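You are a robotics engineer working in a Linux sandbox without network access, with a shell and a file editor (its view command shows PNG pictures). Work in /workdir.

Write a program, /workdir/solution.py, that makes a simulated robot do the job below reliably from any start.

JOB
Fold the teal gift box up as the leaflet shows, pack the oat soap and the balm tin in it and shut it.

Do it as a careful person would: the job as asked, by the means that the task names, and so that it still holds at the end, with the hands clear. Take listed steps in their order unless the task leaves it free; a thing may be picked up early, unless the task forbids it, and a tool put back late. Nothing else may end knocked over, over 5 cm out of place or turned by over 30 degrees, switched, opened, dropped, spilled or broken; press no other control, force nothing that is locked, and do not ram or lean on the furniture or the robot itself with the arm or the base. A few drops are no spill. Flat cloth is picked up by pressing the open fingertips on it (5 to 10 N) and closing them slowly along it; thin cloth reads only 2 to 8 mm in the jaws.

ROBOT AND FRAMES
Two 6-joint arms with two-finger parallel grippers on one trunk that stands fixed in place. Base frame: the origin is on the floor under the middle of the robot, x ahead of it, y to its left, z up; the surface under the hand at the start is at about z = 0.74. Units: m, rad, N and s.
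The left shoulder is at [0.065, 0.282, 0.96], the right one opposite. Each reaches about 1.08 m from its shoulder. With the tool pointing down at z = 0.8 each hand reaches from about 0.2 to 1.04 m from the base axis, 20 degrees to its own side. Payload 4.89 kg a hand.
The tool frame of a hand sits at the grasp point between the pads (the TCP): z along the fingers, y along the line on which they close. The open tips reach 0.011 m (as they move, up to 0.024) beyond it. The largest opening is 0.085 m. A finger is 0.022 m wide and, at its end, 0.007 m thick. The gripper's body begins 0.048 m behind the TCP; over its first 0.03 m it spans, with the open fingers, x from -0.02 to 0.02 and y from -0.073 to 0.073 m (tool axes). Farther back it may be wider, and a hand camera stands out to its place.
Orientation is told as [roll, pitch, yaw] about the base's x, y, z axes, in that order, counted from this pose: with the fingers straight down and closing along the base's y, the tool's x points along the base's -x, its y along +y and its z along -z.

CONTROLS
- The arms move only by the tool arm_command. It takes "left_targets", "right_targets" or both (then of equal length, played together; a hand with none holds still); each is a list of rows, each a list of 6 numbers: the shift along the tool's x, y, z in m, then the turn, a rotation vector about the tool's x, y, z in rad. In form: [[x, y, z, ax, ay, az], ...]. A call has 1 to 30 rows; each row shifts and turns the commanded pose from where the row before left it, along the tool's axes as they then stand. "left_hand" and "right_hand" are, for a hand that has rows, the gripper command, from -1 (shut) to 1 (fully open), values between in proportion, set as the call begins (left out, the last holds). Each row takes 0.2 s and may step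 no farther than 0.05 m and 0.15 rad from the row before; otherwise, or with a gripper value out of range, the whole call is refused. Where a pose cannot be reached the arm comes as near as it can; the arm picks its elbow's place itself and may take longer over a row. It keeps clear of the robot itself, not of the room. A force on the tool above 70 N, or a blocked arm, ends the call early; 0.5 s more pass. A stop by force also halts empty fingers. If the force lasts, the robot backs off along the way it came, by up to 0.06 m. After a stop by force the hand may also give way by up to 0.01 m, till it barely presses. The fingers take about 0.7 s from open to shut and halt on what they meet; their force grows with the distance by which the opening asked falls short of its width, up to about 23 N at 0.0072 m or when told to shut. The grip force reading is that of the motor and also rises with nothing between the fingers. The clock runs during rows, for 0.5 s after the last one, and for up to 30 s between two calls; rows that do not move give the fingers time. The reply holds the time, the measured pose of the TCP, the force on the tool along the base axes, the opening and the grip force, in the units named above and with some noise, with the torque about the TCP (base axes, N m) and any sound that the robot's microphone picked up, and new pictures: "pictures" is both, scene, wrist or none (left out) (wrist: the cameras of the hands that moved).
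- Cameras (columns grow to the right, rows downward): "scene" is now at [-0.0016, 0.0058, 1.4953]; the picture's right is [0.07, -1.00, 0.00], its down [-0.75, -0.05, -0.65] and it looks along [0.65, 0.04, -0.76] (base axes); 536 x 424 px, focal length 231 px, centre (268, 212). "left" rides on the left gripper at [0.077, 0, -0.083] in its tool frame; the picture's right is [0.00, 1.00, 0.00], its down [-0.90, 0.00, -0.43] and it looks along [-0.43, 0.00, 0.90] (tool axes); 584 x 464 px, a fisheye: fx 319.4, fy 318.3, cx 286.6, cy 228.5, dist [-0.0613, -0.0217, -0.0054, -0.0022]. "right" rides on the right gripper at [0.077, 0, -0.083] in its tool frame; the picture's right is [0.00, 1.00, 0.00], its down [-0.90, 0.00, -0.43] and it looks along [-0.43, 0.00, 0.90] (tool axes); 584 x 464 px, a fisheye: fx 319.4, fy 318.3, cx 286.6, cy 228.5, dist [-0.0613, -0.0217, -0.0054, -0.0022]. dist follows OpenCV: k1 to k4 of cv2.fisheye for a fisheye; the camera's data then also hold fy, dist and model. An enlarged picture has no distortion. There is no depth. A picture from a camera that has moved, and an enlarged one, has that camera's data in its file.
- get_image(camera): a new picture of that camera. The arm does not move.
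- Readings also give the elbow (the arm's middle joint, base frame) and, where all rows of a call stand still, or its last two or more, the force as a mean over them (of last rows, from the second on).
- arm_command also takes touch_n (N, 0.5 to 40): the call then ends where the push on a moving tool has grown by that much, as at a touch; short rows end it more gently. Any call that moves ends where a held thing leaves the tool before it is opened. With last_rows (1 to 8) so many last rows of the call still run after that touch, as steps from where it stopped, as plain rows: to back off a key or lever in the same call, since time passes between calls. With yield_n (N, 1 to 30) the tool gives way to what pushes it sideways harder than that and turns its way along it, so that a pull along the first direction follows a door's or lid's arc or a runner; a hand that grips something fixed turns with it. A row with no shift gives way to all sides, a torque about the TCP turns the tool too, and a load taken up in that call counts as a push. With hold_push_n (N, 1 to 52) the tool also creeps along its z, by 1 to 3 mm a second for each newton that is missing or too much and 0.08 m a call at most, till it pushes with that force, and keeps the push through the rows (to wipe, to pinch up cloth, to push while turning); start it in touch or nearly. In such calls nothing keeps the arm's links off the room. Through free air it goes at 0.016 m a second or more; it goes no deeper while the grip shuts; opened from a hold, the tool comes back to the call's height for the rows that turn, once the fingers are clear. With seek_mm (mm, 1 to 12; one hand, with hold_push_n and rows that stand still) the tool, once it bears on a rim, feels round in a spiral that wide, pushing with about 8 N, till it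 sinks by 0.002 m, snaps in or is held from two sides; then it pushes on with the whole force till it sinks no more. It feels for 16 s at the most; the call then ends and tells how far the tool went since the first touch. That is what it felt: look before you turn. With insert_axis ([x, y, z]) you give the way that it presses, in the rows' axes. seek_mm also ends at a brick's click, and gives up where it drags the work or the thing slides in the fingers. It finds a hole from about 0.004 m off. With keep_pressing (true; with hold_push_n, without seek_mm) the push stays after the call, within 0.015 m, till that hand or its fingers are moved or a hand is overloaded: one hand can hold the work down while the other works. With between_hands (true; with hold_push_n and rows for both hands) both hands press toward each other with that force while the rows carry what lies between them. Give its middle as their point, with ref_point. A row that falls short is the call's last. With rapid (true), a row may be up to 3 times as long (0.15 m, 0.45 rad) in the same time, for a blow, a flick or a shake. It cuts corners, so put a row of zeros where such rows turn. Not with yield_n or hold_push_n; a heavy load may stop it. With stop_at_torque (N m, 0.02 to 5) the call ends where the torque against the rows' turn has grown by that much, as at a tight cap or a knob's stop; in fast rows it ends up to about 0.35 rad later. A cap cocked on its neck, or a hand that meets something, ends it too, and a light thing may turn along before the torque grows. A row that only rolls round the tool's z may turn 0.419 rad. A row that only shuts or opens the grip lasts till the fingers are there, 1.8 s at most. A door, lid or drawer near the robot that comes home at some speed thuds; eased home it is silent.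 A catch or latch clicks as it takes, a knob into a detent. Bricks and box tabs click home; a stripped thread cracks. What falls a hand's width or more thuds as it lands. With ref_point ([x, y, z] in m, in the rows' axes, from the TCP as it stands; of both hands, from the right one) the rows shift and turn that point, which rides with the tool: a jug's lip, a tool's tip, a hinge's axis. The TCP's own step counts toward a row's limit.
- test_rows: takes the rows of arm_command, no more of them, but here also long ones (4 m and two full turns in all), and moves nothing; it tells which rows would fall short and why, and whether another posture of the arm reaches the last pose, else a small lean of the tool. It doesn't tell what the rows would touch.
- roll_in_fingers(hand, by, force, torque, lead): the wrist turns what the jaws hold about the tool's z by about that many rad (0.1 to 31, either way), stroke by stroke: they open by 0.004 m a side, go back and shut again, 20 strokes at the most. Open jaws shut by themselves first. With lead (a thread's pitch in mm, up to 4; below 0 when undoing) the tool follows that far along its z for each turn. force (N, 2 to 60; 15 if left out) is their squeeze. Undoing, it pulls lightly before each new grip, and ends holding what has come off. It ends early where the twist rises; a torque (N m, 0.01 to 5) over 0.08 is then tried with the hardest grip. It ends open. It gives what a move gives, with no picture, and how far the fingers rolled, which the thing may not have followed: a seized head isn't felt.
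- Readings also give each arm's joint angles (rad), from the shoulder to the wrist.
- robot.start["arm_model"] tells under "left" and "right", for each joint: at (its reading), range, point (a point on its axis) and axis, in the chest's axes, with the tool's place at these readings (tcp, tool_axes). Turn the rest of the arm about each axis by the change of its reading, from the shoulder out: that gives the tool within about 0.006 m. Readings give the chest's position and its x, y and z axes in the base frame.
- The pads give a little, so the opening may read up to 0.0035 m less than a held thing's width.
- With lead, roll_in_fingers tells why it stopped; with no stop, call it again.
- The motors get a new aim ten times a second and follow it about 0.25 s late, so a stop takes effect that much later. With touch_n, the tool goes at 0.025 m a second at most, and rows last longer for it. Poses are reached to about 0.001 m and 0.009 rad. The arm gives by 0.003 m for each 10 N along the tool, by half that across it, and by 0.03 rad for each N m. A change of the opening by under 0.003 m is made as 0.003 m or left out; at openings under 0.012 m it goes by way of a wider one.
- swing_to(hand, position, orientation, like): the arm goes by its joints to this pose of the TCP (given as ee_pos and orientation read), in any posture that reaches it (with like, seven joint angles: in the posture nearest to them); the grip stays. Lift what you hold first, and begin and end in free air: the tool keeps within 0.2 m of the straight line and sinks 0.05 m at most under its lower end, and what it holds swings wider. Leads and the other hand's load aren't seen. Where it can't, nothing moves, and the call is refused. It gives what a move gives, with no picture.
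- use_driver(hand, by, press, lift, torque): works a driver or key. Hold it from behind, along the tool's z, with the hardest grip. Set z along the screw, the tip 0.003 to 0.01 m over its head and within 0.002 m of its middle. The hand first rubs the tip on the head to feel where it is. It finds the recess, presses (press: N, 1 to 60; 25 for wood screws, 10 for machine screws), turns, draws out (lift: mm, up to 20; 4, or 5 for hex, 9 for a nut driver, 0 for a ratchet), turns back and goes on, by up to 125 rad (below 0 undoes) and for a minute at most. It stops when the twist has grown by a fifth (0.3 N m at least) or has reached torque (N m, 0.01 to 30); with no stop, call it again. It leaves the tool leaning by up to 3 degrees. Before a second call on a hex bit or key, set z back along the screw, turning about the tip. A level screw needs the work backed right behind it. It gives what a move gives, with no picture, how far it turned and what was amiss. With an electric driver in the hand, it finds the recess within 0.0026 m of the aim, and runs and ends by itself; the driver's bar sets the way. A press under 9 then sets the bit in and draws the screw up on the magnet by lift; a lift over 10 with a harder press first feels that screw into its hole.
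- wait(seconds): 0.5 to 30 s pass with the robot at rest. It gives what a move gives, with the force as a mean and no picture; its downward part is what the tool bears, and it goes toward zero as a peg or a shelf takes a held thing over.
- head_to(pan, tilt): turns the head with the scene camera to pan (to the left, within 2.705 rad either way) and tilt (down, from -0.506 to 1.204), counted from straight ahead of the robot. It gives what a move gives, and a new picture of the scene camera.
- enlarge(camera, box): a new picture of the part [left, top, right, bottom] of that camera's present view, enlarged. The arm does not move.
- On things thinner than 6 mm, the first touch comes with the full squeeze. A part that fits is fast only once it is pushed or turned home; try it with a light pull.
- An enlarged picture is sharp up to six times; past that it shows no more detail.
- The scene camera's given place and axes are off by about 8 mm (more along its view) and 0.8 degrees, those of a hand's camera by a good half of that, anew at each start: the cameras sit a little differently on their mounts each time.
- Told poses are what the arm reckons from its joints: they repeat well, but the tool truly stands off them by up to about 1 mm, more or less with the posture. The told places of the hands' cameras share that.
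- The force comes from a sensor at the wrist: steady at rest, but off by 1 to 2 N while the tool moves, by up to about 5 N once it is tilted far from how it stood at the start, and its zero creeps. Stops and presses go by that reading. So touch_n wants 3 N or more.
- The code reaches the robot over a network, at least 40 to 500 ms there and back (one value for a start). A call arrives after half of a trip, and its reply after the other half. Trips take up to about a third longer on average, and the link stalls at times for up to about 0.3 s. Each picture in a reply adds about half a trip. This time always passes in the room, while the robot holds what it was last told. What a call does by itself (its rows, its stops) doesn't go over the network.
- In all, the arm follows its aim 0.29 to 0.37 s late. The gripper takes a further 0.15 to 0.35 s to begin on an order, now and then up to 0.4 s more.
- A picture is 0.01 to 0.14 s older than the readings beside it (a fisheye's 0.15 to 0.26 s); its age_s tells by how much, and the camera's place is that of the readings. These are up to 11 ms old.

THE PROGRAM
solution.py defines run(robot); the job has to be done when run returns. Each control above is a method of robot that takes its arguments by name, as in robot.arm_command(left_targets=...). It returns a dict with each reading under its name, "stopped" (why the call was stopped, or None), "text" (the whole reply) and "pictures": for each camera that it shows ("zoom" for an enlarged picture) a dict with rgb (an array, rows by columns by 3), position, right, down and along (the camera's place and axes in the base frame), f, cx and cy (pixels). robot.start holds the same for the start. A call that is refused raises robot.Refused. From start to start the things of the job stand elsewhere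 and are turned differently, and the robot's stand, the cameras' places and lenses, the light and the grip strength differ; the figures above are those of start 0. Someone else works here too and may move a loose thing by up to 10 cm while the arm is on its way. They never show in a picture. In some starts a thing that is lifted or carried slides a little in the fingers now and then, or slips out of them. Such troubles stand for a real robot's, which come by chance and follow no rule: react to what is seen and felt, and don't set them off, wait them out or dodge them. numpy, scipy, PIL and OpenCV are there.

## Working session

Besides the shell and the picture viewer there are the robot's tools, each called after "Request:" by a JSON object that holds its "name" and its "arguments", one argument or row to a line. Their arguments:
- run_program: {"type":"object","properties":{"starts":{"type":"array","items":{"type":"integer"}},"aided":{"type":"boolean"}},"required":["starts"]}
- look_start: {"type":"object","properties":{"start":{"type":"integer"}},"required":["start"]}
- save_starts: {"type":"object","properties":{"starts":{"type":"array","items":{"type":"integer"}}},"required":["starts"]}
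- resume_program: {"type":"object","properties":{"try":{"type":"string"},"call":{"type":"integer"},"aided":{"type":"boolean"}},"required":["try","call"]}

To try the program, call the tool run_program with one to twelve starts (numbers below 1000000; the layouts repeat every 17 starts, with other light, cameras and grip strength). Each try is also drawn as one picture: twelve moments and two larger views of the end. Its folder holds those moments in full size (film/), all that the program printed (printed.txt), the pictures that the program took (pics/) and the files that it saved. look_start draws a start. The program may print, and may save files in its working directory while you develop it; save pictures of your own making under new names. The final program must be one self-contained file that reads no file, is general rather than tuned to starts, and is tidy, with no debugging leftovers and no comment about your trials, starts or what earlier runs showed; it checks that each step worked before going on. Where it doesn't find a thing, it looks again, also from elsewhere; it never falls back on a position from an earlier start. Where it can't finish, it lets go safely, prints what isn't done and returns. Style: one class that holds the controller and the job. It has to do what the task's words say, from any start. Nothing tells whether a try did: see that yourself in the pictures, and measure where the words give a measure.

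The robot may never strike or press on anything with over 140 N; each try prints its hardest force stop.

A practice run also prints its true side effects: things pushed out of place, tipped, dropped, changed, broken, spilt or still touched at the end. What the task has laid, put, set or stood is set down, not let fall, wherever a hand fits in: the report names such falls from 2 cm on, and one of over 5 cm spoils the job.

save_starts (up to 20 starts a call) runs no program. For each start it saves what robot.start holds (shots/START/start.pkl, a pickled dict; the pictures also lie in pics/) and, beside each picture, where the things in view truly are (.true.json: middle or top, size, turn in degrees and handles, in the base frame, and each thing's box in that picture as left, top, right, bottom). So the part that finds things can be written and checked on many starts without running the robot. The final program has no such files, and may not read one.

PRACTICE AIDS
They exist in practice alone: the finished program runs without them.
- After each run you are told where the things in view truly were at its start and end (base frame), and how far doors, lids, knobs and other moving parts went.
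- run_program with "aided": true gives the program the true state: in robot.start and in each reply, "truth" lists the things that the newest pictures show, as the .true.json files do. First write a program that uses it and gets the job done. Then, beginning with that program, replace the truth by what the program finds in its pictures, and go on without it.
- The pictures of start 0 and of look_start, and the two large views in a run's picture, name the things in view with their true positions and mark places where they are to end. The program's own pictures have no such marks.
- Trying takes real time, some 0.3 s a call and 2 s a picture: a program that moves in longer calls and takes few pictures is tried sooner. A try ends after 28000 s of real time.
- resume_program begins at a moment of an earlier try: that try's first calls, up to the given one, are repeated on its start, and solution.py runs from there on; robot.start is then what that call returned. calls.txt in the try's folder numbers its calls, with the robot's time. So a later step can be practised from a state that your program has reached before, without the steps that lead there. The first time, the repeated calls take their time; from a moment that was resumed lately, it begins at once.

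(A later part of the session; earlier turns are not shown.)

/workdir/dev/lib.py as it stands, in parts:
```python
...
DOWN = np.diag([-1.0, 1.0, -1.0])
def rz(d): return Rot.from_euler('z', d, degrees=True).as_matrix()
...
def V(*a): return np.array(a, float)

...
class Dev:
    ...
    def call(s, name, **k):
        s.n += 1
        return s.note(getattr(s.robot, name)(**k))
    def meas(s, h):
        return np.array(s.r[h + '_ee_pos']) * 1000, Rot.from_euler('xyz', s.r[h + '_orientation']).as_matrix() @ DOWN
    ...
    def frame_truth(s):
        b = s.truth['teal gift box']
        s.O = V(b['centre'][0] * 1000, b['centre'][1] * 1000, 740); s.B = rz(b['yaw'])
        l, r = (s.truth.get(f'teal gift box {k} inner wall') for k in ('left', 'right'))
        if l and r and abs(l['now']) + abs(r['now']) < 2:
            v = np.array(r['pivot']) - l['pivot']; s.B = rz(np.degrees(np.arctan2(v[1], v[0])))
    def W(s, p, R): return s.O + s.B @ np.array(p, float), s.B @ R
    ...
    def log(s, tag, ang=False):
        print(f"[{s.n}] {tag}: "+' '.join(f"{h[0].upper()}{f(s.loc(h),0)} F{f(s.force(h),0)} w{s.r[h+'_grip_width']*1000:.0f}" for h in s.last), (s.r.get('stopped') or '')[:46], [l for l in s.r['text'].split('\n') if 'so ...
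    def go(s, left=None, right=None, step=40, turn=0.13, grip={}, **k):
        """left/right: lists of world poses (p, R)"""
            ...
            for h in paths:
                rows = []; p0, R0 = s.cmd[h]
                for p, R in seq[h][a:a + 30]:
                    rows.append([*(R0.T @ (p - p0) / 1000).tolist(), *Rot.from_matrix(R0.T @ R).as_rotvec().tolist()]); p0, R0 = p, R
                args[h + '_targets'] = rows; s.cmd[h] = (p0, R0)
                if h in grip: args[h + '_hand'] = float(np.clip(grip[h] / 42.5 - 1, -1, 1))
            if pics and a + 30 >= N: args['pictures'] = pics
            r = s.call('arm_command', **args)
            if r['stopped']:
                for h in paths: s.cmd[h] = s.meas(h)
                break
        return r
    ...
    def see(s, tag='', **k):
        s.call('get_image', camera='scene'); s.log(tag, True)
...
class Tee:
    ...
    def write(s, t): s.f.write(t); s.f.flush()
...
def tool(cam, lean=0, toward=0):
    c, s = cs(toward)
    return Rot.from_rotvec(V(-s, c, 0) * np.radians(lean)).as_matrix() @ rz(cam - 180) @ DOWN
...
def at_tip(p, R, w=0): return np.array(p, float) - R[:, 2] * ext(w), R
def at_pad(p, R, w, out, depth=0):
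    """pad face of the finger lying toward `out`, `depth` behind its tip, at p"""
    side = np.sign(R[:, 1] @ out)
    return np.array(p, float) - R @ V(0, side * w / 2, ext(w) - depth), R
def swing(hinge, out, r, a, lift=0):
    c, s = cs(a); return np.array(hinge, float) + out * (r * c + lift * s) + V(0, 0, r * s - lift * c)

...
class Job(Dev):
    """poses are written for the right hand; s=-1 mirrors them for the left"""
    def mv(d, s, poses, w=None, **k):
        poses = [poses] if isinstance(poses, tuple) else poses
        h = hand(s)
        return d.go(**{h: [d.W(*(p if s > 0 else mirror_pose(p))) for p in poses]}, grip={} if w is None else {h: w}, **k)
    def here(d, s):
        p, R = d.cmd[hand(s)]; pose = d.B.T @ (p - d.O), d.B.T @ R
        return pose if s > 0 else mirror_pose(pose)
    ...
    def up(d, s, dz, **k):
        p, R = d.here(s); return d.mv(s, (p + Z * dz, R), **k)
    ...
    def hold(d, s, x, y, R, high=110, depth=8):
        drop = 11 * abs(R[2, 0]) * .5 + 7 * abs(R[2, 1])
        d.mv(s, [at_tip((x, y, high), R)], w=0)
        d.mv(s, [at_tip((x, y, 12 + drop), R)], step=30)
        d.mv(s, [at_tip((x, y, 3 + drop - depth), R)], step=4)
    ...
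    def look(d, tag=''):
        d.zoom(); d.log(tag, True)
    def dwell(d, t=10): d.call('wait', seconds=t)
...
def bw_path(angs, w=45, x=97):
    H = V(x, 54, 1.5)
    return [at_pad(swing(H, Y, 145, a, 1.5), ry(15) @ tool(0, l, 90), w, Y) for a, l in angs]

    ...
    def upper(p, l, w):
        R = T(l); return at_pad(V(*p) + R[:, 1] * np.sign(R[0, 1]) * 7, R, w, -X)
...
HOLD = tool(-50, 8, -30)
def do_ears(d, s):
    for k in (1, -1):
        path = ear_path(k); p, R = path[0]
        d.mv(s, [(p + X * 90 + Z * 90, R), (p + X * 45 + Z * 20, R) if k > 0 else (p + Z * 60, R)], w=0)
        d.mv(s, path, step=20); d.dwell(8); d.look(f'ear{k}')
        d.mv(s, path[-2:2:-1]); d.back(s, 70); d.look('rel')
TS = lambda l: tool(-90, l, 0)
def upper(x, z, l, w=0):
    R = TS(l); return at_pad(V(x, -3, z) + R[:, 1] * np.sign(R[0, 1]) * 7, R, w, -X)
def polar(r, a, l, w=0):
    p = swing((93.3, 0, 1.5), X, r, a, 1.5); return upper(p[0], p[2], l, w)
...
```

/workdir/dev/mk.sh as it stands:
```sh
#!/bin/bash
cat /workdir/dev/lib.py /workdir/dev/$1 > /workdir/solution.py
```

```bash
cd /workdir/dev
cat > job.py <<'EOF'
def find_edge(d):
    pts = []
    for h, y in (('left', 200), ('right', -200)):
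        R = DOWN; P = lambda x, z: at_tip((x, y, 740 + z), R)
        d.go(**{h: [P(380, 120), P(380, 30)]}, grip={h: 0})
        d.go(**{h: P(380, -10)}, touch_n=4); d.log('down')
        d.go(**{h: P(700, -10)}, touch_n=4); d.log('edge')
        p = d.meas(h)[0]; pts.append(p[:2] + (11, 0))
        d.go(**{h: [P(p[0] - 10, -10), P(p[0] - 10, 120)]})
    print('edge', pts); return pts
def drag(d, O, yaw, press=3.5):
    piv = V(0, 50, 0); B1 = rz(yaw); c0 = d.O + d.B @ piv; c1 = V(*O, 740) + B1 @ piv
    th = np.degrees(Rot.from_matrix(B1 @ d.B.T).as_rotvec()[2])
    def P(s, t, z):
        Q = rz(th * (t - .5)); return at_tip(c0 + (c1 - c0) * t + Q @ V(0, -85 * s, z), Q @ DOWN)
    both = lambda l: dict(left=[P(-1, *a) for a in l], right=[P(1, *a) for a in l])
    d.go(**both([(0, 80)]), grip={'left': 0, 'right': 0}); d.go(**both([(0, 10)])); d.go(**both([(0, 3 - press)]), step=5); d.log('pressed')
    n = int(max(np.linalg.norm(c1 - c0) / 15, abs(th) / 5)) + 1
    d.go(**both([(t, 3 - press) for t in np.arange(1, n + 1) / n])); d.log('dragged')
    d.go(**both([(1, 8), (1, 100)])); d.O, d.B = V(*O, 740), B1; d.see('drag'); d.frame_truth()
def do_bw1(d):
    R = tool(-90, 10, 0)
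    d.mv(-1, [at_tip((35, -103, 60), R), at_tip((35, -103, 10), R)], w=0)
    d.mv(1, [at_tip((150, 200, 100), tool(0))], w=45)
    p = bw_path([(1.5, 20)])[0]
    d.mv(1, [(p[0] + Y * 35 + Z * 30, p[1]), (p[0] + Y * 35, p[1])])
    d.mv(-1, at_tip((35, -103, -9), R), step=5); d.look('tipped')
    d.mv(1, p); d.mv(-1, [at_tip((35, -103, 10), R)], step=5); d.up(-1, 30); d.look('let')
    d.hold(-1, 20, -8, tool(-90, 10, 0), high=40, depth=9)
    d.mv(1, bw_path([(a, 20) for a in range(10, 81, 10)]), step=25); d.dwell(5); d.look('bw80')
    d.mv(1, bw_path([(a, 20) for a in range(70, 19, -10)])); p, R = d.here(1); d.mv(1, [(p + X * 70, R), (p + X * 70 + Z * 100, R)]); d.look('bw rel')
    d.up(-1, 40); d.frame_truth()
def do_fw(d):
    d.hold(-1, 5, 28, tool(0, 20, 30), high=40, depth=9)
    H = V(65, -54, 1.5); P = lambda p, l: at_pad(p, tool(0, l, -90), 14, Y)
    d.mv(1, [P((100, -135, 120), 40), P((65, -135, -18), 40)], w=0)
    path = [P((65, -102, -18), 40)] + [P(swing(H, -Y, r, a, 1.5), l) for a, r, l in ((0, 48, 40), (20, 48, 40), (40, 48, 38), (60, 47, 35), (80, 46, 30), (100, 46, 30), (120, 46, 30), (135, 46, 30), (151, 46, 30))]
    d.mv(1, path, step=20); d.dwell(); d.look('fw')
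    d.mv(1, path[-2:3:-1]); d.up(1, 90); d.look('fw rel')
    d.up(-1, 100); d.frame_truth()
def do_bw2(d):
    d.hold(-1, 185, 0, tool(-90, 15, 0))
    path = bw_path([(25, 20), (40, 20), (50, 20), (60, 20), (70, 20), (80, 20), (90, 18), (100, 15), (110, 10), (120, 5), (130, 0), (140, 0), (149, 0)])
    p, R = path[0]; d.mv(1, [(p + X * 70 + Z * 100, R), (p + X * 70, R)], w=45)
    d.mv(1, path, step=25); d.dwell(); d.look('bw149')
    d.mv(1, path[-2:3:-1]); p, R = d.here(1); d.mv(1, (p + X * 90 + Z * 30, R)); d.look('bw rel')
    d.up(-1, 110); d.frame_truth()
def side_lift(d, s):
    P = lambda p, a=0: at_pad(p, tool(0, 45, -90), 14, Y)
    H = V(93.3, -40, 1.5); Q = lambda a: P(swing(H, X, 95, a, 0) - Z * 16)
    d.mv(s, [P((188, -85, 100)), P((188, -75, -25)), P((188, -40, -25))], w=0)
    d.mv(s, [Q(a) for a in (0, 12, 24, 36, 48)], step=15); d.look('lift')
    d.mv(s, [Q(a) for a in (30, 10)]); p, R = d.here(s); d.mv(s, [(p - Y * 35, R), (p - Y * 35 + Z * 90, R)]); d.look('rel')
def side_roll(d, s):
    d.mv(s, [upper(245, 100, 40), upper(245, 15, 40), upper(212, 15, 40)] + [polar(r, a, l) for a, r, l in ((15, 116, 40), (30, 114, 42), (45, 113, 46), (60, 112, 50))], step=25); d.look('A')
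    d.mv(s, [polar(112, 60, 50, 50)] * 3 + [polar(110, a, 50, 50) for a in (75, 90)], w=50, step=15); d.look('B0')
    arm = lambda t: swing((91.8, 0, 64.5), X, 45, 90 + t, 1.5)
    d.mv(s, [upper(*arm(t)[::2], 50, 50) for t in (15, 30)], step=15); d.look('B1')
    low = lambda x, z, l, w=50: at_pad((x, -3, z), TS(l), w, X)
    d.mv(s, [low(95.3, z, l) for z, l in ((56, 46), (54, 38), (51, 30))], step=15); d.look('B2')
    d.mv(s, [low(95.3, z, l) for z, l in ((48, 20), (43, 12))], step=15); d.look('B3')
    d.mv(s, [low(95.3, z, l) for z, l in ((38, 5), (32, 2))], step=15); d.look('B4')
    for w in (36, 22, 0):
        d.mv(s, [at_pad((95.3, -3, 30), tool(-90), max(w, 10), X)] * 4, w=w); d.look(f'w{w}')
    d.mv(s, [d.here(s)] * 4, w=40)
    d.up(s, 80); d.look('up')
EOF
sed -i 's#cat /workdir/dev/lib.py#cat /workdir/dev/lib.py /workdir/dev/job.py#' mk.sh
cat > e12.py <<'EOF'
def run(robot):
    d = Job(robot); d.frame_truth()
    a, b = find_edge(d); yaw = np.degrees(np.arctan2(*(b - a)[::-1]))
    drag(d, (a + b) / 2 + (rz(yaw) @ V(0, 30, 0))[:2], yaw)
    do_bw1(d); do_fw(d); do_bw2(d)
    d.hold(-1,30,0,HOLD,depth=10)
    do_ears(d,1); d.frame_truth()
    side_lift(d,1); side_roll(d,1)
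EOF
./mk.sh e12.py
```

```text
(no output)
```

Request:
{"name": "run_program", "arguments": {
  "starts": [13],
  "aided": true
}}

```text
start 13: the program ran to its end; ended at 221 s after 99 calls; force stops 0; side effects: gift box is still touched; picture: runs/024_start13/film.png
truly, at the start (base frame, m): teal gift box middle [0.625, -0.059, 0.741], turned -86.0 degrees; oat soap middle [0.769, 0.23, 0.749], turned -104.0 degrees; teal gift box inside top [0.629, -0.059, 0.743], turned -86.0 degrees; balm tin middle [0.658, -0.347, 0.749], turned -82.0 degrees; teal gift box left inner wall middle [0.61, 0.134, 0.741], turned to 0.0 degrees (shut 90.0, open 0.0); teal gift box right inner wall middle [0.64, -0.253, 0.741], turned to 0.0 degrees (shut 90.0, open 0.0); teal gift box left wall top middle [0.612, 0.1, 0.741], turned to 0.0 degrees (shut 90.0, open 0.0); teal gift box right wall top middle [0.637, -0.219, 0.741], turned to 0.0 degrees (shut 90.0, open 0.0); teal gift box left outer wall middle [0.615, 0.065, 0.741], turned to -0.0 degrees (shut 90.0, open 0.0); teal gift box left back ear middle [0.7, 0.061, 0.741], turned to 0.0 degrees (shut 90.0, open 0.0); teal gift box right outer wall middle [0.634, -0.184, 0.741], turned to -0.0 degrees (shut 90.0, open 0.0); teal gift box right front ear middle [0.55, -0.179, 0.741], turned to -0.0 degrees (shut 90.0, open 0.0); teal gift box left front ear middle [0.532, 0.048, 0.741], turned to -0.0 degrees (shut 90.0, open 0.0); teal gift box right back ear middle [0.717, -0.166, 0.741], turned to 0.0 degrees (shut 90.0, open 0.0); teal gift box left lid wing middle [0.786, 0.059, 0.741], turned to 0.0 degrees (shut 90.0, open 0.0); teal gift box right lid wing middle [0.802, -0.151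, 0.741], turned to 0.0 degrees (shut 90.0, open 0.0)
truly, at the end (base frame, m): teal gift box middle [0.519, 0.0, 0.741], turned -92.0 degrees; oat soap middle [0.769, 0.23, 0.749], turned -104.0 degrees; teal gift box inside top [0.523, 0.0, 0.743], turned -92.0 degrees; balm tin middle [0.658, -0.347, 0.749], turned -82.0 degrees; teal gift box front wall middle [0.459, 0.002, 0.772], turned to 79.4 degrees (shut 90.0, open 0.0); teal gift box back wall middle [0.581, -0.002, 0.772], turned to 74.7 degrees (shut 90.0, open 0.0); teal gift box left outer wall middle [0.523, 0.125, 0.742], turned to 0.0 degrees (shut 90.0, open 0.0); teal gift box left front ear middle [0.461, 0.115, 0.771], turned to -6.1 degrees (shut 90.0, open 0.0); teal gift box left back ear middle [0.585, 0.111, 0.77], turned to -0.9 degrees (shut 90.0, open 0.0); teal gift box lid middle [0.6, -0.003, 0.854], turned to 3.2 degrees (shut 90.0, open 0.0); teal gift box right front ear middle [0.48, -0.089, 0.775], turned to 90.4 degrees (shut 90.0, open 0.0); teal gift box left wall top middle [0.524, 0.16, 0.742], turned to -0.2 degrees (shut 90.0, open 0.0); teal gift box right back ear middle [0.555, -0.092, 0.777], turned to 88.7 degrees (shut 90.0, open 0.0); teal gift box right lid wing middle [0.596, -0.108, 0.854], turned to 1.4 degrees (shut 90.0, open 0.0); teal gift box left lid wing middle [0.604, 0.102, 0.854], turned to 0.0 degrees (shut 90.0, open 0.0); teal gift box right outer wall middle [0.514, -0.125, 0.741], turned to -0.0 degrees (shut 90.0, open 0.0)
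truly, parts that move: teal gift box left inner wall turns from 90 (shut) to 0 (open) degrees: 0 at the start, 0 to 0.4 on the way, 0.2 at the end; teal gift box right inner wall turns from 90 (shut) to 0 (open) degrees: 0 at the start, 0 to 0 on the way, 0 at the end; teal gift box left wall top turns from 90 (shut) to 0 (open) degrees: 0 at the start, -0.2 to 0.2 on the way, -0.2 at the end; teal gift box right wall top turns from 90 (shut) to 0 (open) degrees: 0 at the start, 0 to 0 on the way, 0 at the end; teal gift box left outer wall turns from 90 (shut) to 0 (open) degrees: -0 at the start, -0.8 to -0 on the way, 0 at the end; teal gift box left back ear turns from 90 (shut) to 0 (open) degrees: 0 at the start, -6 to 0 on the way, -0.9 at the end; teal gift box right outer wall turns from 90 (shut) to 0 (open) degrees: -0 at the start, -0 to 0.2 on the way, -0 at the end; teal gift box right front ear turns from 90 (shut) to 0 (open) degrees: -0 at the start, -17.9 to 153.8 on the way, 90.4 at the end
-1,0) w0 stopped in row 3 (right hand): the force on th  
edge [array([479.8, 199.5]), array([ 479.8, -199.7])]
[11] pressed: L(-85,54,27) F(-1,-1,7) w0 R(85,47,27) F(-0,-2,10) w0   
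[12] dragged: L(-148,-49,27) F(2,2,7) w0 R(21,-69,27) F(2,1,7) w0   
[14] drag: L(-85,53,124) F(0,-0,-0) w0 R(85,47,125) F(-1,-0,0) w0    |(3,19,2) y-92 t0
[19] tipped: L(-39,-102,17) F(1,1,4) w0   BW=-4 FW=-8 |(0,0,7) y-92 t6
[23] let: L(-39,-103,64) F(1,1,-0) w0    |(-3,-10,4) y-93 t4
[29] bw80: R(105,67,172) F(0,2,1) w45   BW=70 lid=9 |(-4,-11,1) y-93 t0
[32] bw rel: R(175,177,177) F(0,0,1) w45   BW=29 |(-4,-11,1) y-93 t0
[40] fw: R(66,-34,47) F(2,-5,9) w0   BW=29 FW=143 LFE=-18 RFE=-18 |(1,3,1) y-92 t0
[43] fw rel: R(66,-99,149) F(-2,-1,1) w0   BW=29 FW=85 LFE=-6 RFE=-6 |(1,3,1) y-92 t0
[51] bw149: R(104,-92,100) F(-1,1,3) w45   FW=85 LBE=-6 LFE=-6 lid=14 RFE=-6 RLW=10 |(0,-2,2) y-92 t0
[54] bw rel: R(195,91,195) F(-1,-0,0) w45   BW=81 FW=85 LFE=-6 lid=4 |(0,-2,2) y-92 t0
[62] ear1: R(68,21,43) F(-0,-0,1) w0   BW=76 FW=85 LFE=-6 lid=3 RBE=149 RFE=-6 |(0,0,1) y-92 t0
[65] rel: R(181,26,93) F(-2,0,2) w0   BW=75 FW=85 LFE=-6 lid=3 RBE=89 RFE=-6 |(0,0,1) y-92 t0
[69] ear-1: R(68,-29,43) F(-1,1,1) w0   BW=75 FW=80 LFE=-6 lid=3 RBE=89 RFE=153 |(0,0,1) y-92 t0
[72] rel: R(144,-47,112) F(-1,0,0) w0   BW=75 FW=80 LFE=-6 lid=3 RBE=89 RFE=91 |(-0,1,1) y-92 t0
[75] lift: R(158,-100,98) F(-2,-0,0) w0   BW=75 FW=80 LFE=-6 lid=3 RBE=89 RFE=91 |(0,0,1) y-92 t0
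[78] rel: R(188,-135,133) F(-3,-0,0) w0   BW=75 FW=80 LFE=-6 lid=3 RBE=89 RFE=91 |(0,0,1) y-92 t0
[80] A: R(174,-40,137) F(-2,0,2) w0   BW=75 FW=80 LFE=-6 lid=3 RBE=89 RFE=91 |(0,0,1) y-92 t0
[82] B0: R(132,-40,130) F(-1,0,1) w50   BW=75 FW=80 LFE=-6 lid=3 RBE=89 RFE=91 |(0,0,1) y-92 t0
[84] B1: R(108,-41,123) F(-1,0,2) w50   BW=75 FW=80 LFE=-6 lid=3 RBE=89 RFE=91 |(0,0,1) y-92 t0
[86] B2: R(85,-41,112) F(-1,0,1) w50   BW=75 FW=80 LFE=-6 lid=3 RBE=89 RFE=91 |(0,0,1) y-92 t0
[88] B3: R(76,-40,98) F(-1,1,1) w50   BW=75 FW=80 LFE=-6 lid=3 RBE=89 RFE=91 |(0,0,1) y-92 t0
[90] B4: R(71,-40,84) F(-1,-0,1) w50   BW=75 FW=80 LFE=-6 lid=3 RBE=89 RFE=91 |(0,0,1) y-92 t0
[92] w36: R(78,-40,83) F(-1,1,0) w36   BW=75 FW=80 LFE=-6 lid=3 RBE=89 RFE=91 |(0,0,1) y-92 t0
[94] w22: R(85,-40,84) F(-1,0,1) w22   BW=75 FW=80 LFE=-6 lid=3 RBE=89 RFE=91 |(0,0,1) y-92 t0
[96] w0: R(90,-40,84) F(-0,1,1) w3   BW=75 FW=80 LFE=-6 lid=3 RBE=89 RFE=90 |(0,0,1) y-92 t0
[99] up: R(91,-40,164) F(-1,-0,-0) w40   BW=75 FW=79 LFE=-6 lid=3 RBE=89 RFE=90 |(0,0,1) y-92 t0
```

```bash
cd /workdir/dev; python3 - <<'EOF'
s=open('lib.py').read()
s=s.replace("""            if r['stopped']:
                for h in paths""","""            off = max(np.linalg.norm(s.meas(h)[0] - s.cmd[h][0]) for h in paths)
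            if off > 14 and not r['stopped']: print('OFF', round(off), [l for l in r['text'].split('\\n') if ':' not in l[:22] or 'row' in l][:3])
            if r['stopped'] or off > 14:
                for h in paths""")
open('lib.py','w').write(s)
EOF
cat > e13.py <<'EOF'
def run(robot):
    d = Job(robot); d.call('get_image',camera='scene'); d.frame_truth()
    d.mv(1,at_tip((188,-85,140),tool(0,0,-90)))
    def test(pose):
        p,R=d.W(*pose); p0,R0=d.cmd['right']
        r=robot.test_rows(right_targets=[[*(R0.T@(p-p0)/1000).tolist(),*Rot.from_matrix(R0.T@R).as_rotvec().tolist()]])
        return r['text'].replace('\n',' ')
    print(test(at_tip((188,-75,-25),tool(0,45,-90)))[:600])
    for dy in (0,-50):
      for cam,l,t in ((0,35,-90),(0,25,-90),(0,15,-90),(-90,35,-90),(-90,25,-90),(0,35,-130),(-45,35,-135),(0,45,-150)):
        print(dy,cam,l,t,[test(at_tip((x,-75+dy,-22),tool(cam,l,t)))[:38] for x in (188,65)])
EOF
./mk.sh e13.py
```

```text
(no output)
```

Request:
{"name": "resume_program", "arguments": {
  "try": "024_start13",
  "call": 72,
  "aided": true
}}

```text
start 13: the program ran to its end; ended at 194 s after 35 calls; force stops 0; side effects: gift box is still touched; picture: runs/025_start13/film.png
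truly, at the start (base frame, m): teal gift box middle [0.625, -0.059, 0.741], turned -86.0 degrees; oat soap middle [0.769, 0.23, 0.749], turned -104.0 degrees; teal gift box inside top [0.629, -0.059, 0.743], turned -86.0 degrees; balm tin middle [0.658, -0.347, 0.749], turned -82.0 degrees; teal gift box left inner wall middle [0.61, 0.134, 0.741], turned to 0.0 degrees (shut 90.0, open 0.0); teal gift box right inner wall middle [0.64, -0.253, 0.741], turned to 0.0 degrees (shut 90.0, open 0.0); teal gift box left wall top middle [0.612, 0.1, 0.741], turned to 0.0 degrees (shut 90.0, open 0.0); teal gift box right wall top middle [0.637, -0.219, 0.741], turned to 0.0 degrees (shut 90.0, open 0.0); teal gift box left outer wall middle [0.615, 0.065, 0.741], turned to -0.0 degrees (shut 90.0, open 0.0); teal gift box left back ear middle [0.7, 0.061, 0.741], turned to 0.0 degrees (shut 90.0, open 0.0); teal gift box right outer wall middle [0.634, -0.184, 0.741], turned to -0.0 degrees (shut 90.0, open 0.0); teal gift box right front ear middle [0.55, -0.179, 0.741], turned to -0.0 degrees (shut 90.0, open 0.0); teal gift box left front ear middle [0.532, 0.048, 0.741], turned to -0.0 degrees (shut 90.0, open 0.0); teal gift box right back ear middle [0.717, -0.166, 0.741], turned to 0.0 degrees (shut 90.0, open 0.0); teal gift box left lid wing middle [0.786, 0.059, 0.741], turned to 0.0 degrees (shut 90.0, open 0.0); teal gift box right lid wing middle [0.802, -0.151, 0.741], turned to 0.0 degrees (shut 90.0, open 0.0)
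truly, at the end (base frame, m): teal gift box middle [0.519, 0.0, 0.741], turned -92.0 degrees; oat soap middle [0.769, 0.23, 0.749], turned -104.0 degrees; teal gift box inside top [0.523, 0.0, 0.743], turned -92.0 degrees; balm tin middle [0.658, -0.347, 0.749], turned -82.0 degrees; teal gift box front wall middle [0.459, 0.002, 0.772], turned to 79.5 degrees (shut 90.0, open 0.0); teal gift box back wall middle [0.581, -0.002, 0.772], turned to 74.7 degrees (shut 90.0, open 0.0); teal gift box left outer wall middle [0.523, 0.125, 0.742], turned to 0.0 degrees (shut 90.0, open 0.0); teal gift box left front ear middle [0.461, 0.116, 0.771], turned to -6.1 degrees (shut 90.0, open 0.0); teal gift box left back ear middle [0.585, 0.111, 0.77], turned to -0.9 degrees (shut 90.0, open 0.0); teal gift box lid middle [0.6, -0.003, 0.854], turned to 3.2 degrees (shut 90.0, open 0.0); teal gift box right front ear middle [0.479, -0.088, 0.775], turned to 91.0 degrees (shut 90.0, open 0.0); teal gift box left wall top middle [0.524, 0.16, 0.742], turned to -0.2 degrees (shut 90.0, open 0.0); teal gift box right back ear middle [0.554, -0.092, 0.777], turned to 88.7 degrees (shut 90.0, open 0.0); teal gift box left lid wing middle [0.604, 0.102, 0.854], turned to 0.0 degrees (shut 90.0, open 0.0); teal gift box right outer wall middle [0.514, -0.125, 0.741], turned to -0.0 degrees (shut 90.0, open 0.0); teal gift box left inner wall middle [0.525, 0.194, 0.742], turned to 0.2 degrees (shut 90.0, open 0.0)
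truly, parts that move: teal gift box left inner wall turns from 90 (shut) to 0 (open) degrees: 0 at the start, 0 to 0.4 on the way, 0.2 at the end; teal gift box right inner wall turns from 90 (shut) to 0 (open) degrees: 0 at the start, 0 to 0 on the way, 0 at the end; teal gift box left wall top turns from 90 (shut) to 0 (open) degrees: 0 at the start, -0.2 to 0.2 on the way, -0.2 at the end; teal gift box right wall top turns from 90 (shut) to 0 (open) degrees: 0 at the start, 0 to 0 on the way, 0 at the end; teal gift box left outer wall turns from 90 (shut) to 0 (open) degrees: -0 at the start, -0.8 to -0 on the way, 0 at the end; teal gift box left back ear turns from 90 (shut) to 0 (open) degrees: 0 at the start, -6 to 0 on the way, -0.9 at the end; teal gift box right outer wall turns from 90 (shut) to 0 (open) degrees: -0 at the start, -0 to 0.2 on the way, -0 at the end; teal gift box right front ear turns from 90 (shut) to 0 (open) degrees: -0 at the start, -17.9 to 153.8 on the way, 91 at the end
right hand would fall short: row 1 (row 1: the arm would meet the robot's body; short by 0.01 m and 0.035 rad; no clear posture reaches the last pose from here; it does with the tool turned by [-0.122, 0.192, -0.122] rad about the base axes)
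0 0 35 -90 ['every row is in reach', 'every row is in reach']
0 0 25 -90 ['every row is in reach', 'every row is in reach']
0 0 15 -90 ['every row is in reach', 'every row is in reach']
0 -90 35 -90 ['every row is in reach', 'every row is in reach']
0 -90 25 -90 ['every row is in reach', 'every row is in reach']
0 0 35 -130 ['every row is in reach', 'every row is in reach']
0 -45 35 -135 ['every row is in reach', 'every row is in reach']
0 0 45 -150 ['every row is in reach', 'right hand would fall short: row 1 (ro']
-50 0 35 -90 ['every row is in reach', 'every row is in reach']
-50 0 25 -90 ['every row is in reach', 'every row is in reach']
-50 0 15 -90 ['every row is in reach', 'every row is in reach']
-50 -90 35 -90 ['every row is in reach', 'every row is in reach']
-50 -90 25 -90 ['every row is in reach', 'every row is in reach']
-50 0 35 -130 ['every row is in reach', 'every row is in reach']
-50 -45 35 -135 ['every row is in reach', 'every row is in reach']
-50 0 45 -150 ['every row is in reach', 'every row is in reach']
```

View /workdir/runs/024_start13/film.png

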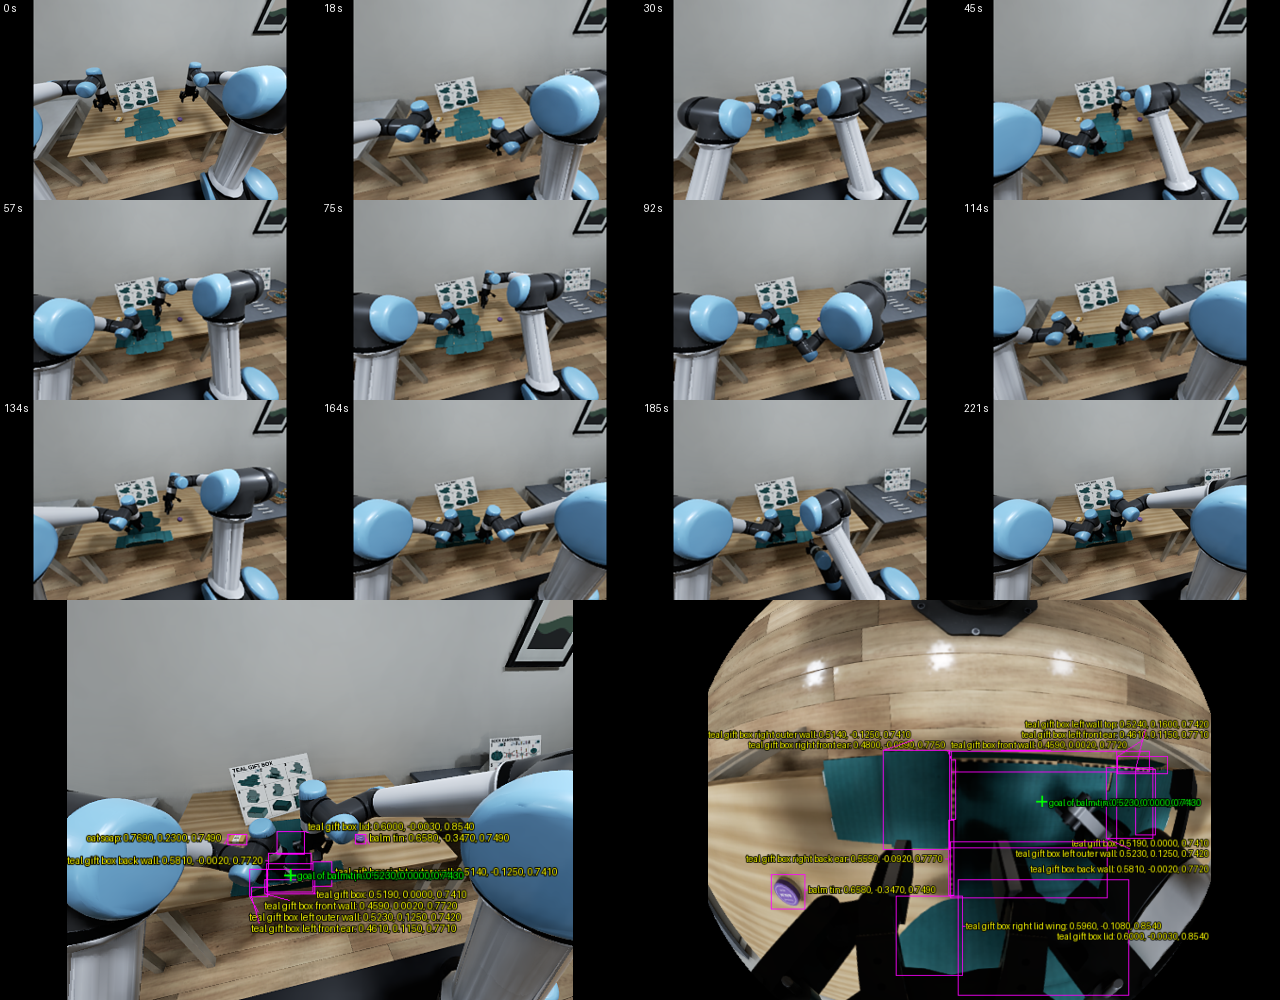

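```bash
cd /workdir/dev; python3 - <<'EOF'
s=open('job.py').read()
a=s.index("def side_lift"); b=s.index("def side_roll")
s=s[:a]+'''def side_lift(d, s):
    P = lambda p: at_pad(p, tool(0, 30, -90), 14, Y)
    H = V(93.3, -46, 1.5); Q = lambda a: P(swing(H, X, 85, a, 0) - Z * 22)
    d.mv(s, [P((178, -85, 100)), P((178, -66, -32)), P((178, -46, -32))], w=0)
    d.mv(s, [Q(a) for a in (0, 12, 24, 36, 48)], step=15); d.look('lift')
    d.mv(s, [Q(a) for a in (30, 10)]); p, R = d.here(s); d.mv(s, [(p - Y * 25, R), (p - Y * 25 + Z * 90, R)]); d.look('rel')
'''+s[b:]
open('job.py','w').write(s)
EOF
cat > e13.py <<'EOF'
def run(robot):
    d = Job(robot); d.call('get_image',camera='scene'); d.frame_truth()
    side_lift(d,1); side_roll(d,1)
EOF
./mk.sh e13.py
```

```text
(no output)
```

Request:
{"name": "resume_program", "arguments": {
  "try": "024_start13",
  "call": 72,
  "aided": true
}}

```text
start 13: the program ran to its end; ended at 223 s after 28 calls; force stops 0; side effects: gift box is still touched; picture: runs/026_start13/film.png
truly, at the start (base frame, m): teal gift box middle [0.625, -0.059, 0.741], turned -86.0 degrees; oat soap middle [0.769, 0.23, 0.749], turned -104.0 degrees; teal gift box inside top [0.629, -0.059, 0.743], turned -86.0 degrees; balm tin middle [0.658, -0.347, 0.749], turned -82.0 degrees; teal gift box left inner wall middle [0.61, 0.134, 0.741], turned to 0.0 degrees (shut 90.0, open 0.0); teal gift box right inner wall middle [0.64, -0.253, 0.741], turned to 0.0 degrees (shut 90.0, open 0.0); teal gift box left wall top middle [0.612, 0.1, 0.741], turned to 0.0 degrees (shut 90.0, open 0.0); teal gift box right wall top middle [0.637, -0.219, 0.741], turned to 0.0 degrees (shut 90.0, open 0.0); teal gift box left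 outer wall middle [0.615, 0.065, 0.741], turned to -0.0 degrees (shut 90.0, open 0.0); teal gift box left back ear middle [0.7, 0.061, 0.741], turned to 0.0 degrees (shut 90.0, open 0.0); teal gift box right outer wall middle [0.634, -0.184, 0.741], turned to -0.0 degrees (shut 90.0, open 0.0); teal gift box right front ear middle [0.55, -0.179, 0.741], turned to -0.0 degrees (shut 90.0, open 0.0); teal gift box left front ear middle [0.532, 0.048, 0.741], turned to -0.0 degrees (shut 90.0, open 0.0); teal gift box right back ear middle [0.717, -0.166, 0.741], turned to 0.0 degrees (shut 90.0, open 0.0); teal gift box left lid wing middle [0.786, 0.059, 0.741], turned to 0.0 degrees (shut 90.0, open 0.0); teal gift box right lid wing middle [0.802, -0.151, 0.741], turned to 0.0 degrees (shut 90.0, open 0.0)
truly, at the end (base frame, m): teal gift box middle [0.52, -0.002, 0.741], turned -91.0 degrees; oat soap middle [0.769, 0.23, 0.749], turned -104.0 degrees; teal gift box inside top [0.524, -0.002, 0.743], turned -91.0 degrees; balm tin middle [0.658, -0.347, 0.749], turned -82.0 degrees; teal gift box right inner wall middle [0.518, -0.109, 0.814], turned to 65.2 degrees (shut 90.0, open 0.0); teal gift box front wall middle [0.46, -0.001, 0.772], turned to 79.3 degrees (shut 90.0, open 0.0); teal gift box back wall middle [0.582, -0.004, 0.772], turned to 75.6 degrees (shut 90.0, open 0.0); teal gift box right lid wing middle [0.597, -0.109, 0.854], turned to 1.4 degrees (shut 90.0, open 0.0); teal gift box right wall top middle [0.517, -0.135, 0.794], turned to 31.4 degrees (shut 90.0, open 0.0); teal gift box left outer wall middle [0.523, 0.123, 0.742], turned to 0.0 degrees (shut 90.0, open 0.0); teal gift box left front ear middle [0.461, 0.113, 0.771], turned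 to -6.1 degrees (shut 90.0, open 0.0); teal gift box left back ear middle [0.585, 0.11, 0.771], turned to -0.9 degrees (shut 90.0, open 0.0); teal gift box right front ear middle [0.482, -0.091, 0.776], turned to 89.4 degrees (shut 90.0, open 0.0); teal gift box right back ear middle [0.556, -0.094, 0.777], turned to 86.3 degrees (shut 90.0, open 0.0); teal gift box right outer wall middle [0.517, -0.115, 0.766], turned to 51.7 degrees (shut 90.0, open 0.0); teal gift box lid middle [0.6, -0.004, 0.854], turned to 2.9 degrees (shut 90.0, open 0.0)
truly, parts that move: teal gift box left inner wall turns from 90 (shut) to 0 (open) degrees: 0 at the start, 0 to 0 on the way, 0 at the end; teal gift box right inner wall turns from 90 (shut) to 0 (open) degrees: 0 at the start, 0 to 117.1 on the way, 65.2 at the end; teal gift box left wall top turns from 90 (shut) to 0 (open) degrees: 0 at the start, -0.2 to 0 on the way, -0.2 at the end; teal gift box right wall top turns from 90 (shut) to 0 (open) degrees: 0 at the start, 0 to 63.5 on the way, 31.4 at the end; teal gift box left outer wall turns from 90 (shut) to 0 (open) degrees: -0 at the start, -0 to 0.1 on the way, 0 at the end; teal gift box left back ear turns from 90 (shut) to 0 (open) degrees: 0 at the start, -0.9 to 0 on the way, -0.9 at the end; teal gift box right outer wall turns from 90 (shut) to 0 (open) degrees: -0 at the start, -0 to 93.2 on the way, 51.7 at the end; teal gift box right front ear turns from 90 (shut) to 0 (open) degrees: -0 at the start, -0 to 106.7 on the way, 89.4 at the end
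[4] lift: R(151,-65,60) F(-2,0,-0) w0   BW=75 FW=80 LFE=-6 lid=3 RBE=89 RFE=91 ROW=6 |(-0,1,1) y-91 t0
[7] rel: R(177,-89,101) F(-2,-0,1) w0   BW=75 FW=80 LFE=-6 lid=3 RBE=89 RFE=91 |(-0,1,1) y-91 t0
[9] A: R(174,-3,108) F(-0,1,2) w0   BW=75 FW=80 LFE=-6 lid=3 RBE=89 RFE=91 RIW=32 ROW=35 RWT=18 |(-2,1,1) y-91 t0
[11] B0: R(132,-4,100) F(-0,2,3) w50   BW=75 FW=80 LFE=-6 lid=3 RBE=89 RFE=91 RIW=24 ROW=73 RWT=13 |(-2,1,1) y-91 t0
[13] B1: R(107,-4,93) F(-1,1,2) w50   BW=75 FW=80 LFE=-6 lid=3 RBE=89 RFE=91 RIW=23 ROW=89 RWT=12 |(-2,1,1) y-91 t0
[15] B2: R(85,-3,82) F(1,1,4) w50   BW=75 FW=79 LFE=-6 lid=3 RBE=101 RFE=107 RIW=34 ROW=93 RWT=42 |(-2,1,1) y-91 t0
[17] B3: R(75,-3,69) F(-0,1,4) w50   BW=75 FW=79 LFE=-6 lid=3 RBE=104 RFE=105 RIW=45 ROW=93 RWT=64 |(-2,1,1) y-91 t0
[19] B4: R(71,-3,55) F(-2,1,2) w50   BW=75 FW=79 LFE=-6 lid=3 RBE=100 RFE=101 RIW=74 ROW=92 RWT=56 |(-2,1,1) y-91 t0
[21] w36: R(77,-4,53) F(-4,-0,1) w37   BW=74 FW=79 LFE=-6 lid=3 RBE=89 RFE=89 RIW=92 ROW=88 RWT=53 |(-2,1,1) y-91 t0
[23] w22: R(83,-4,54) F(-8,-0,0) w26   BW=75 FW=79 LFE=-6 lid=3 RBE=89 RFE=89 RIW=108 ROW=89 RWT=47 |(-0,1,1) y-91 t0
[25] w0: R(88,-4,55) F(-13,0,0) w19   BW=75 FW=79 LFE=-6 lid=3 RBE=89 RFE=89 RIW=117 ROW=90 RWT=46 |(2,1,1) y-91 t0
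[28] up: R(91,-4,134) F(-1,0,0) w40   BW=76 FW=79 LFE=-6 lid=3 RBE=86 RFE=89 RIW=65 ROW=52 RWT=31 |(2,1,1) y-91 t0
```

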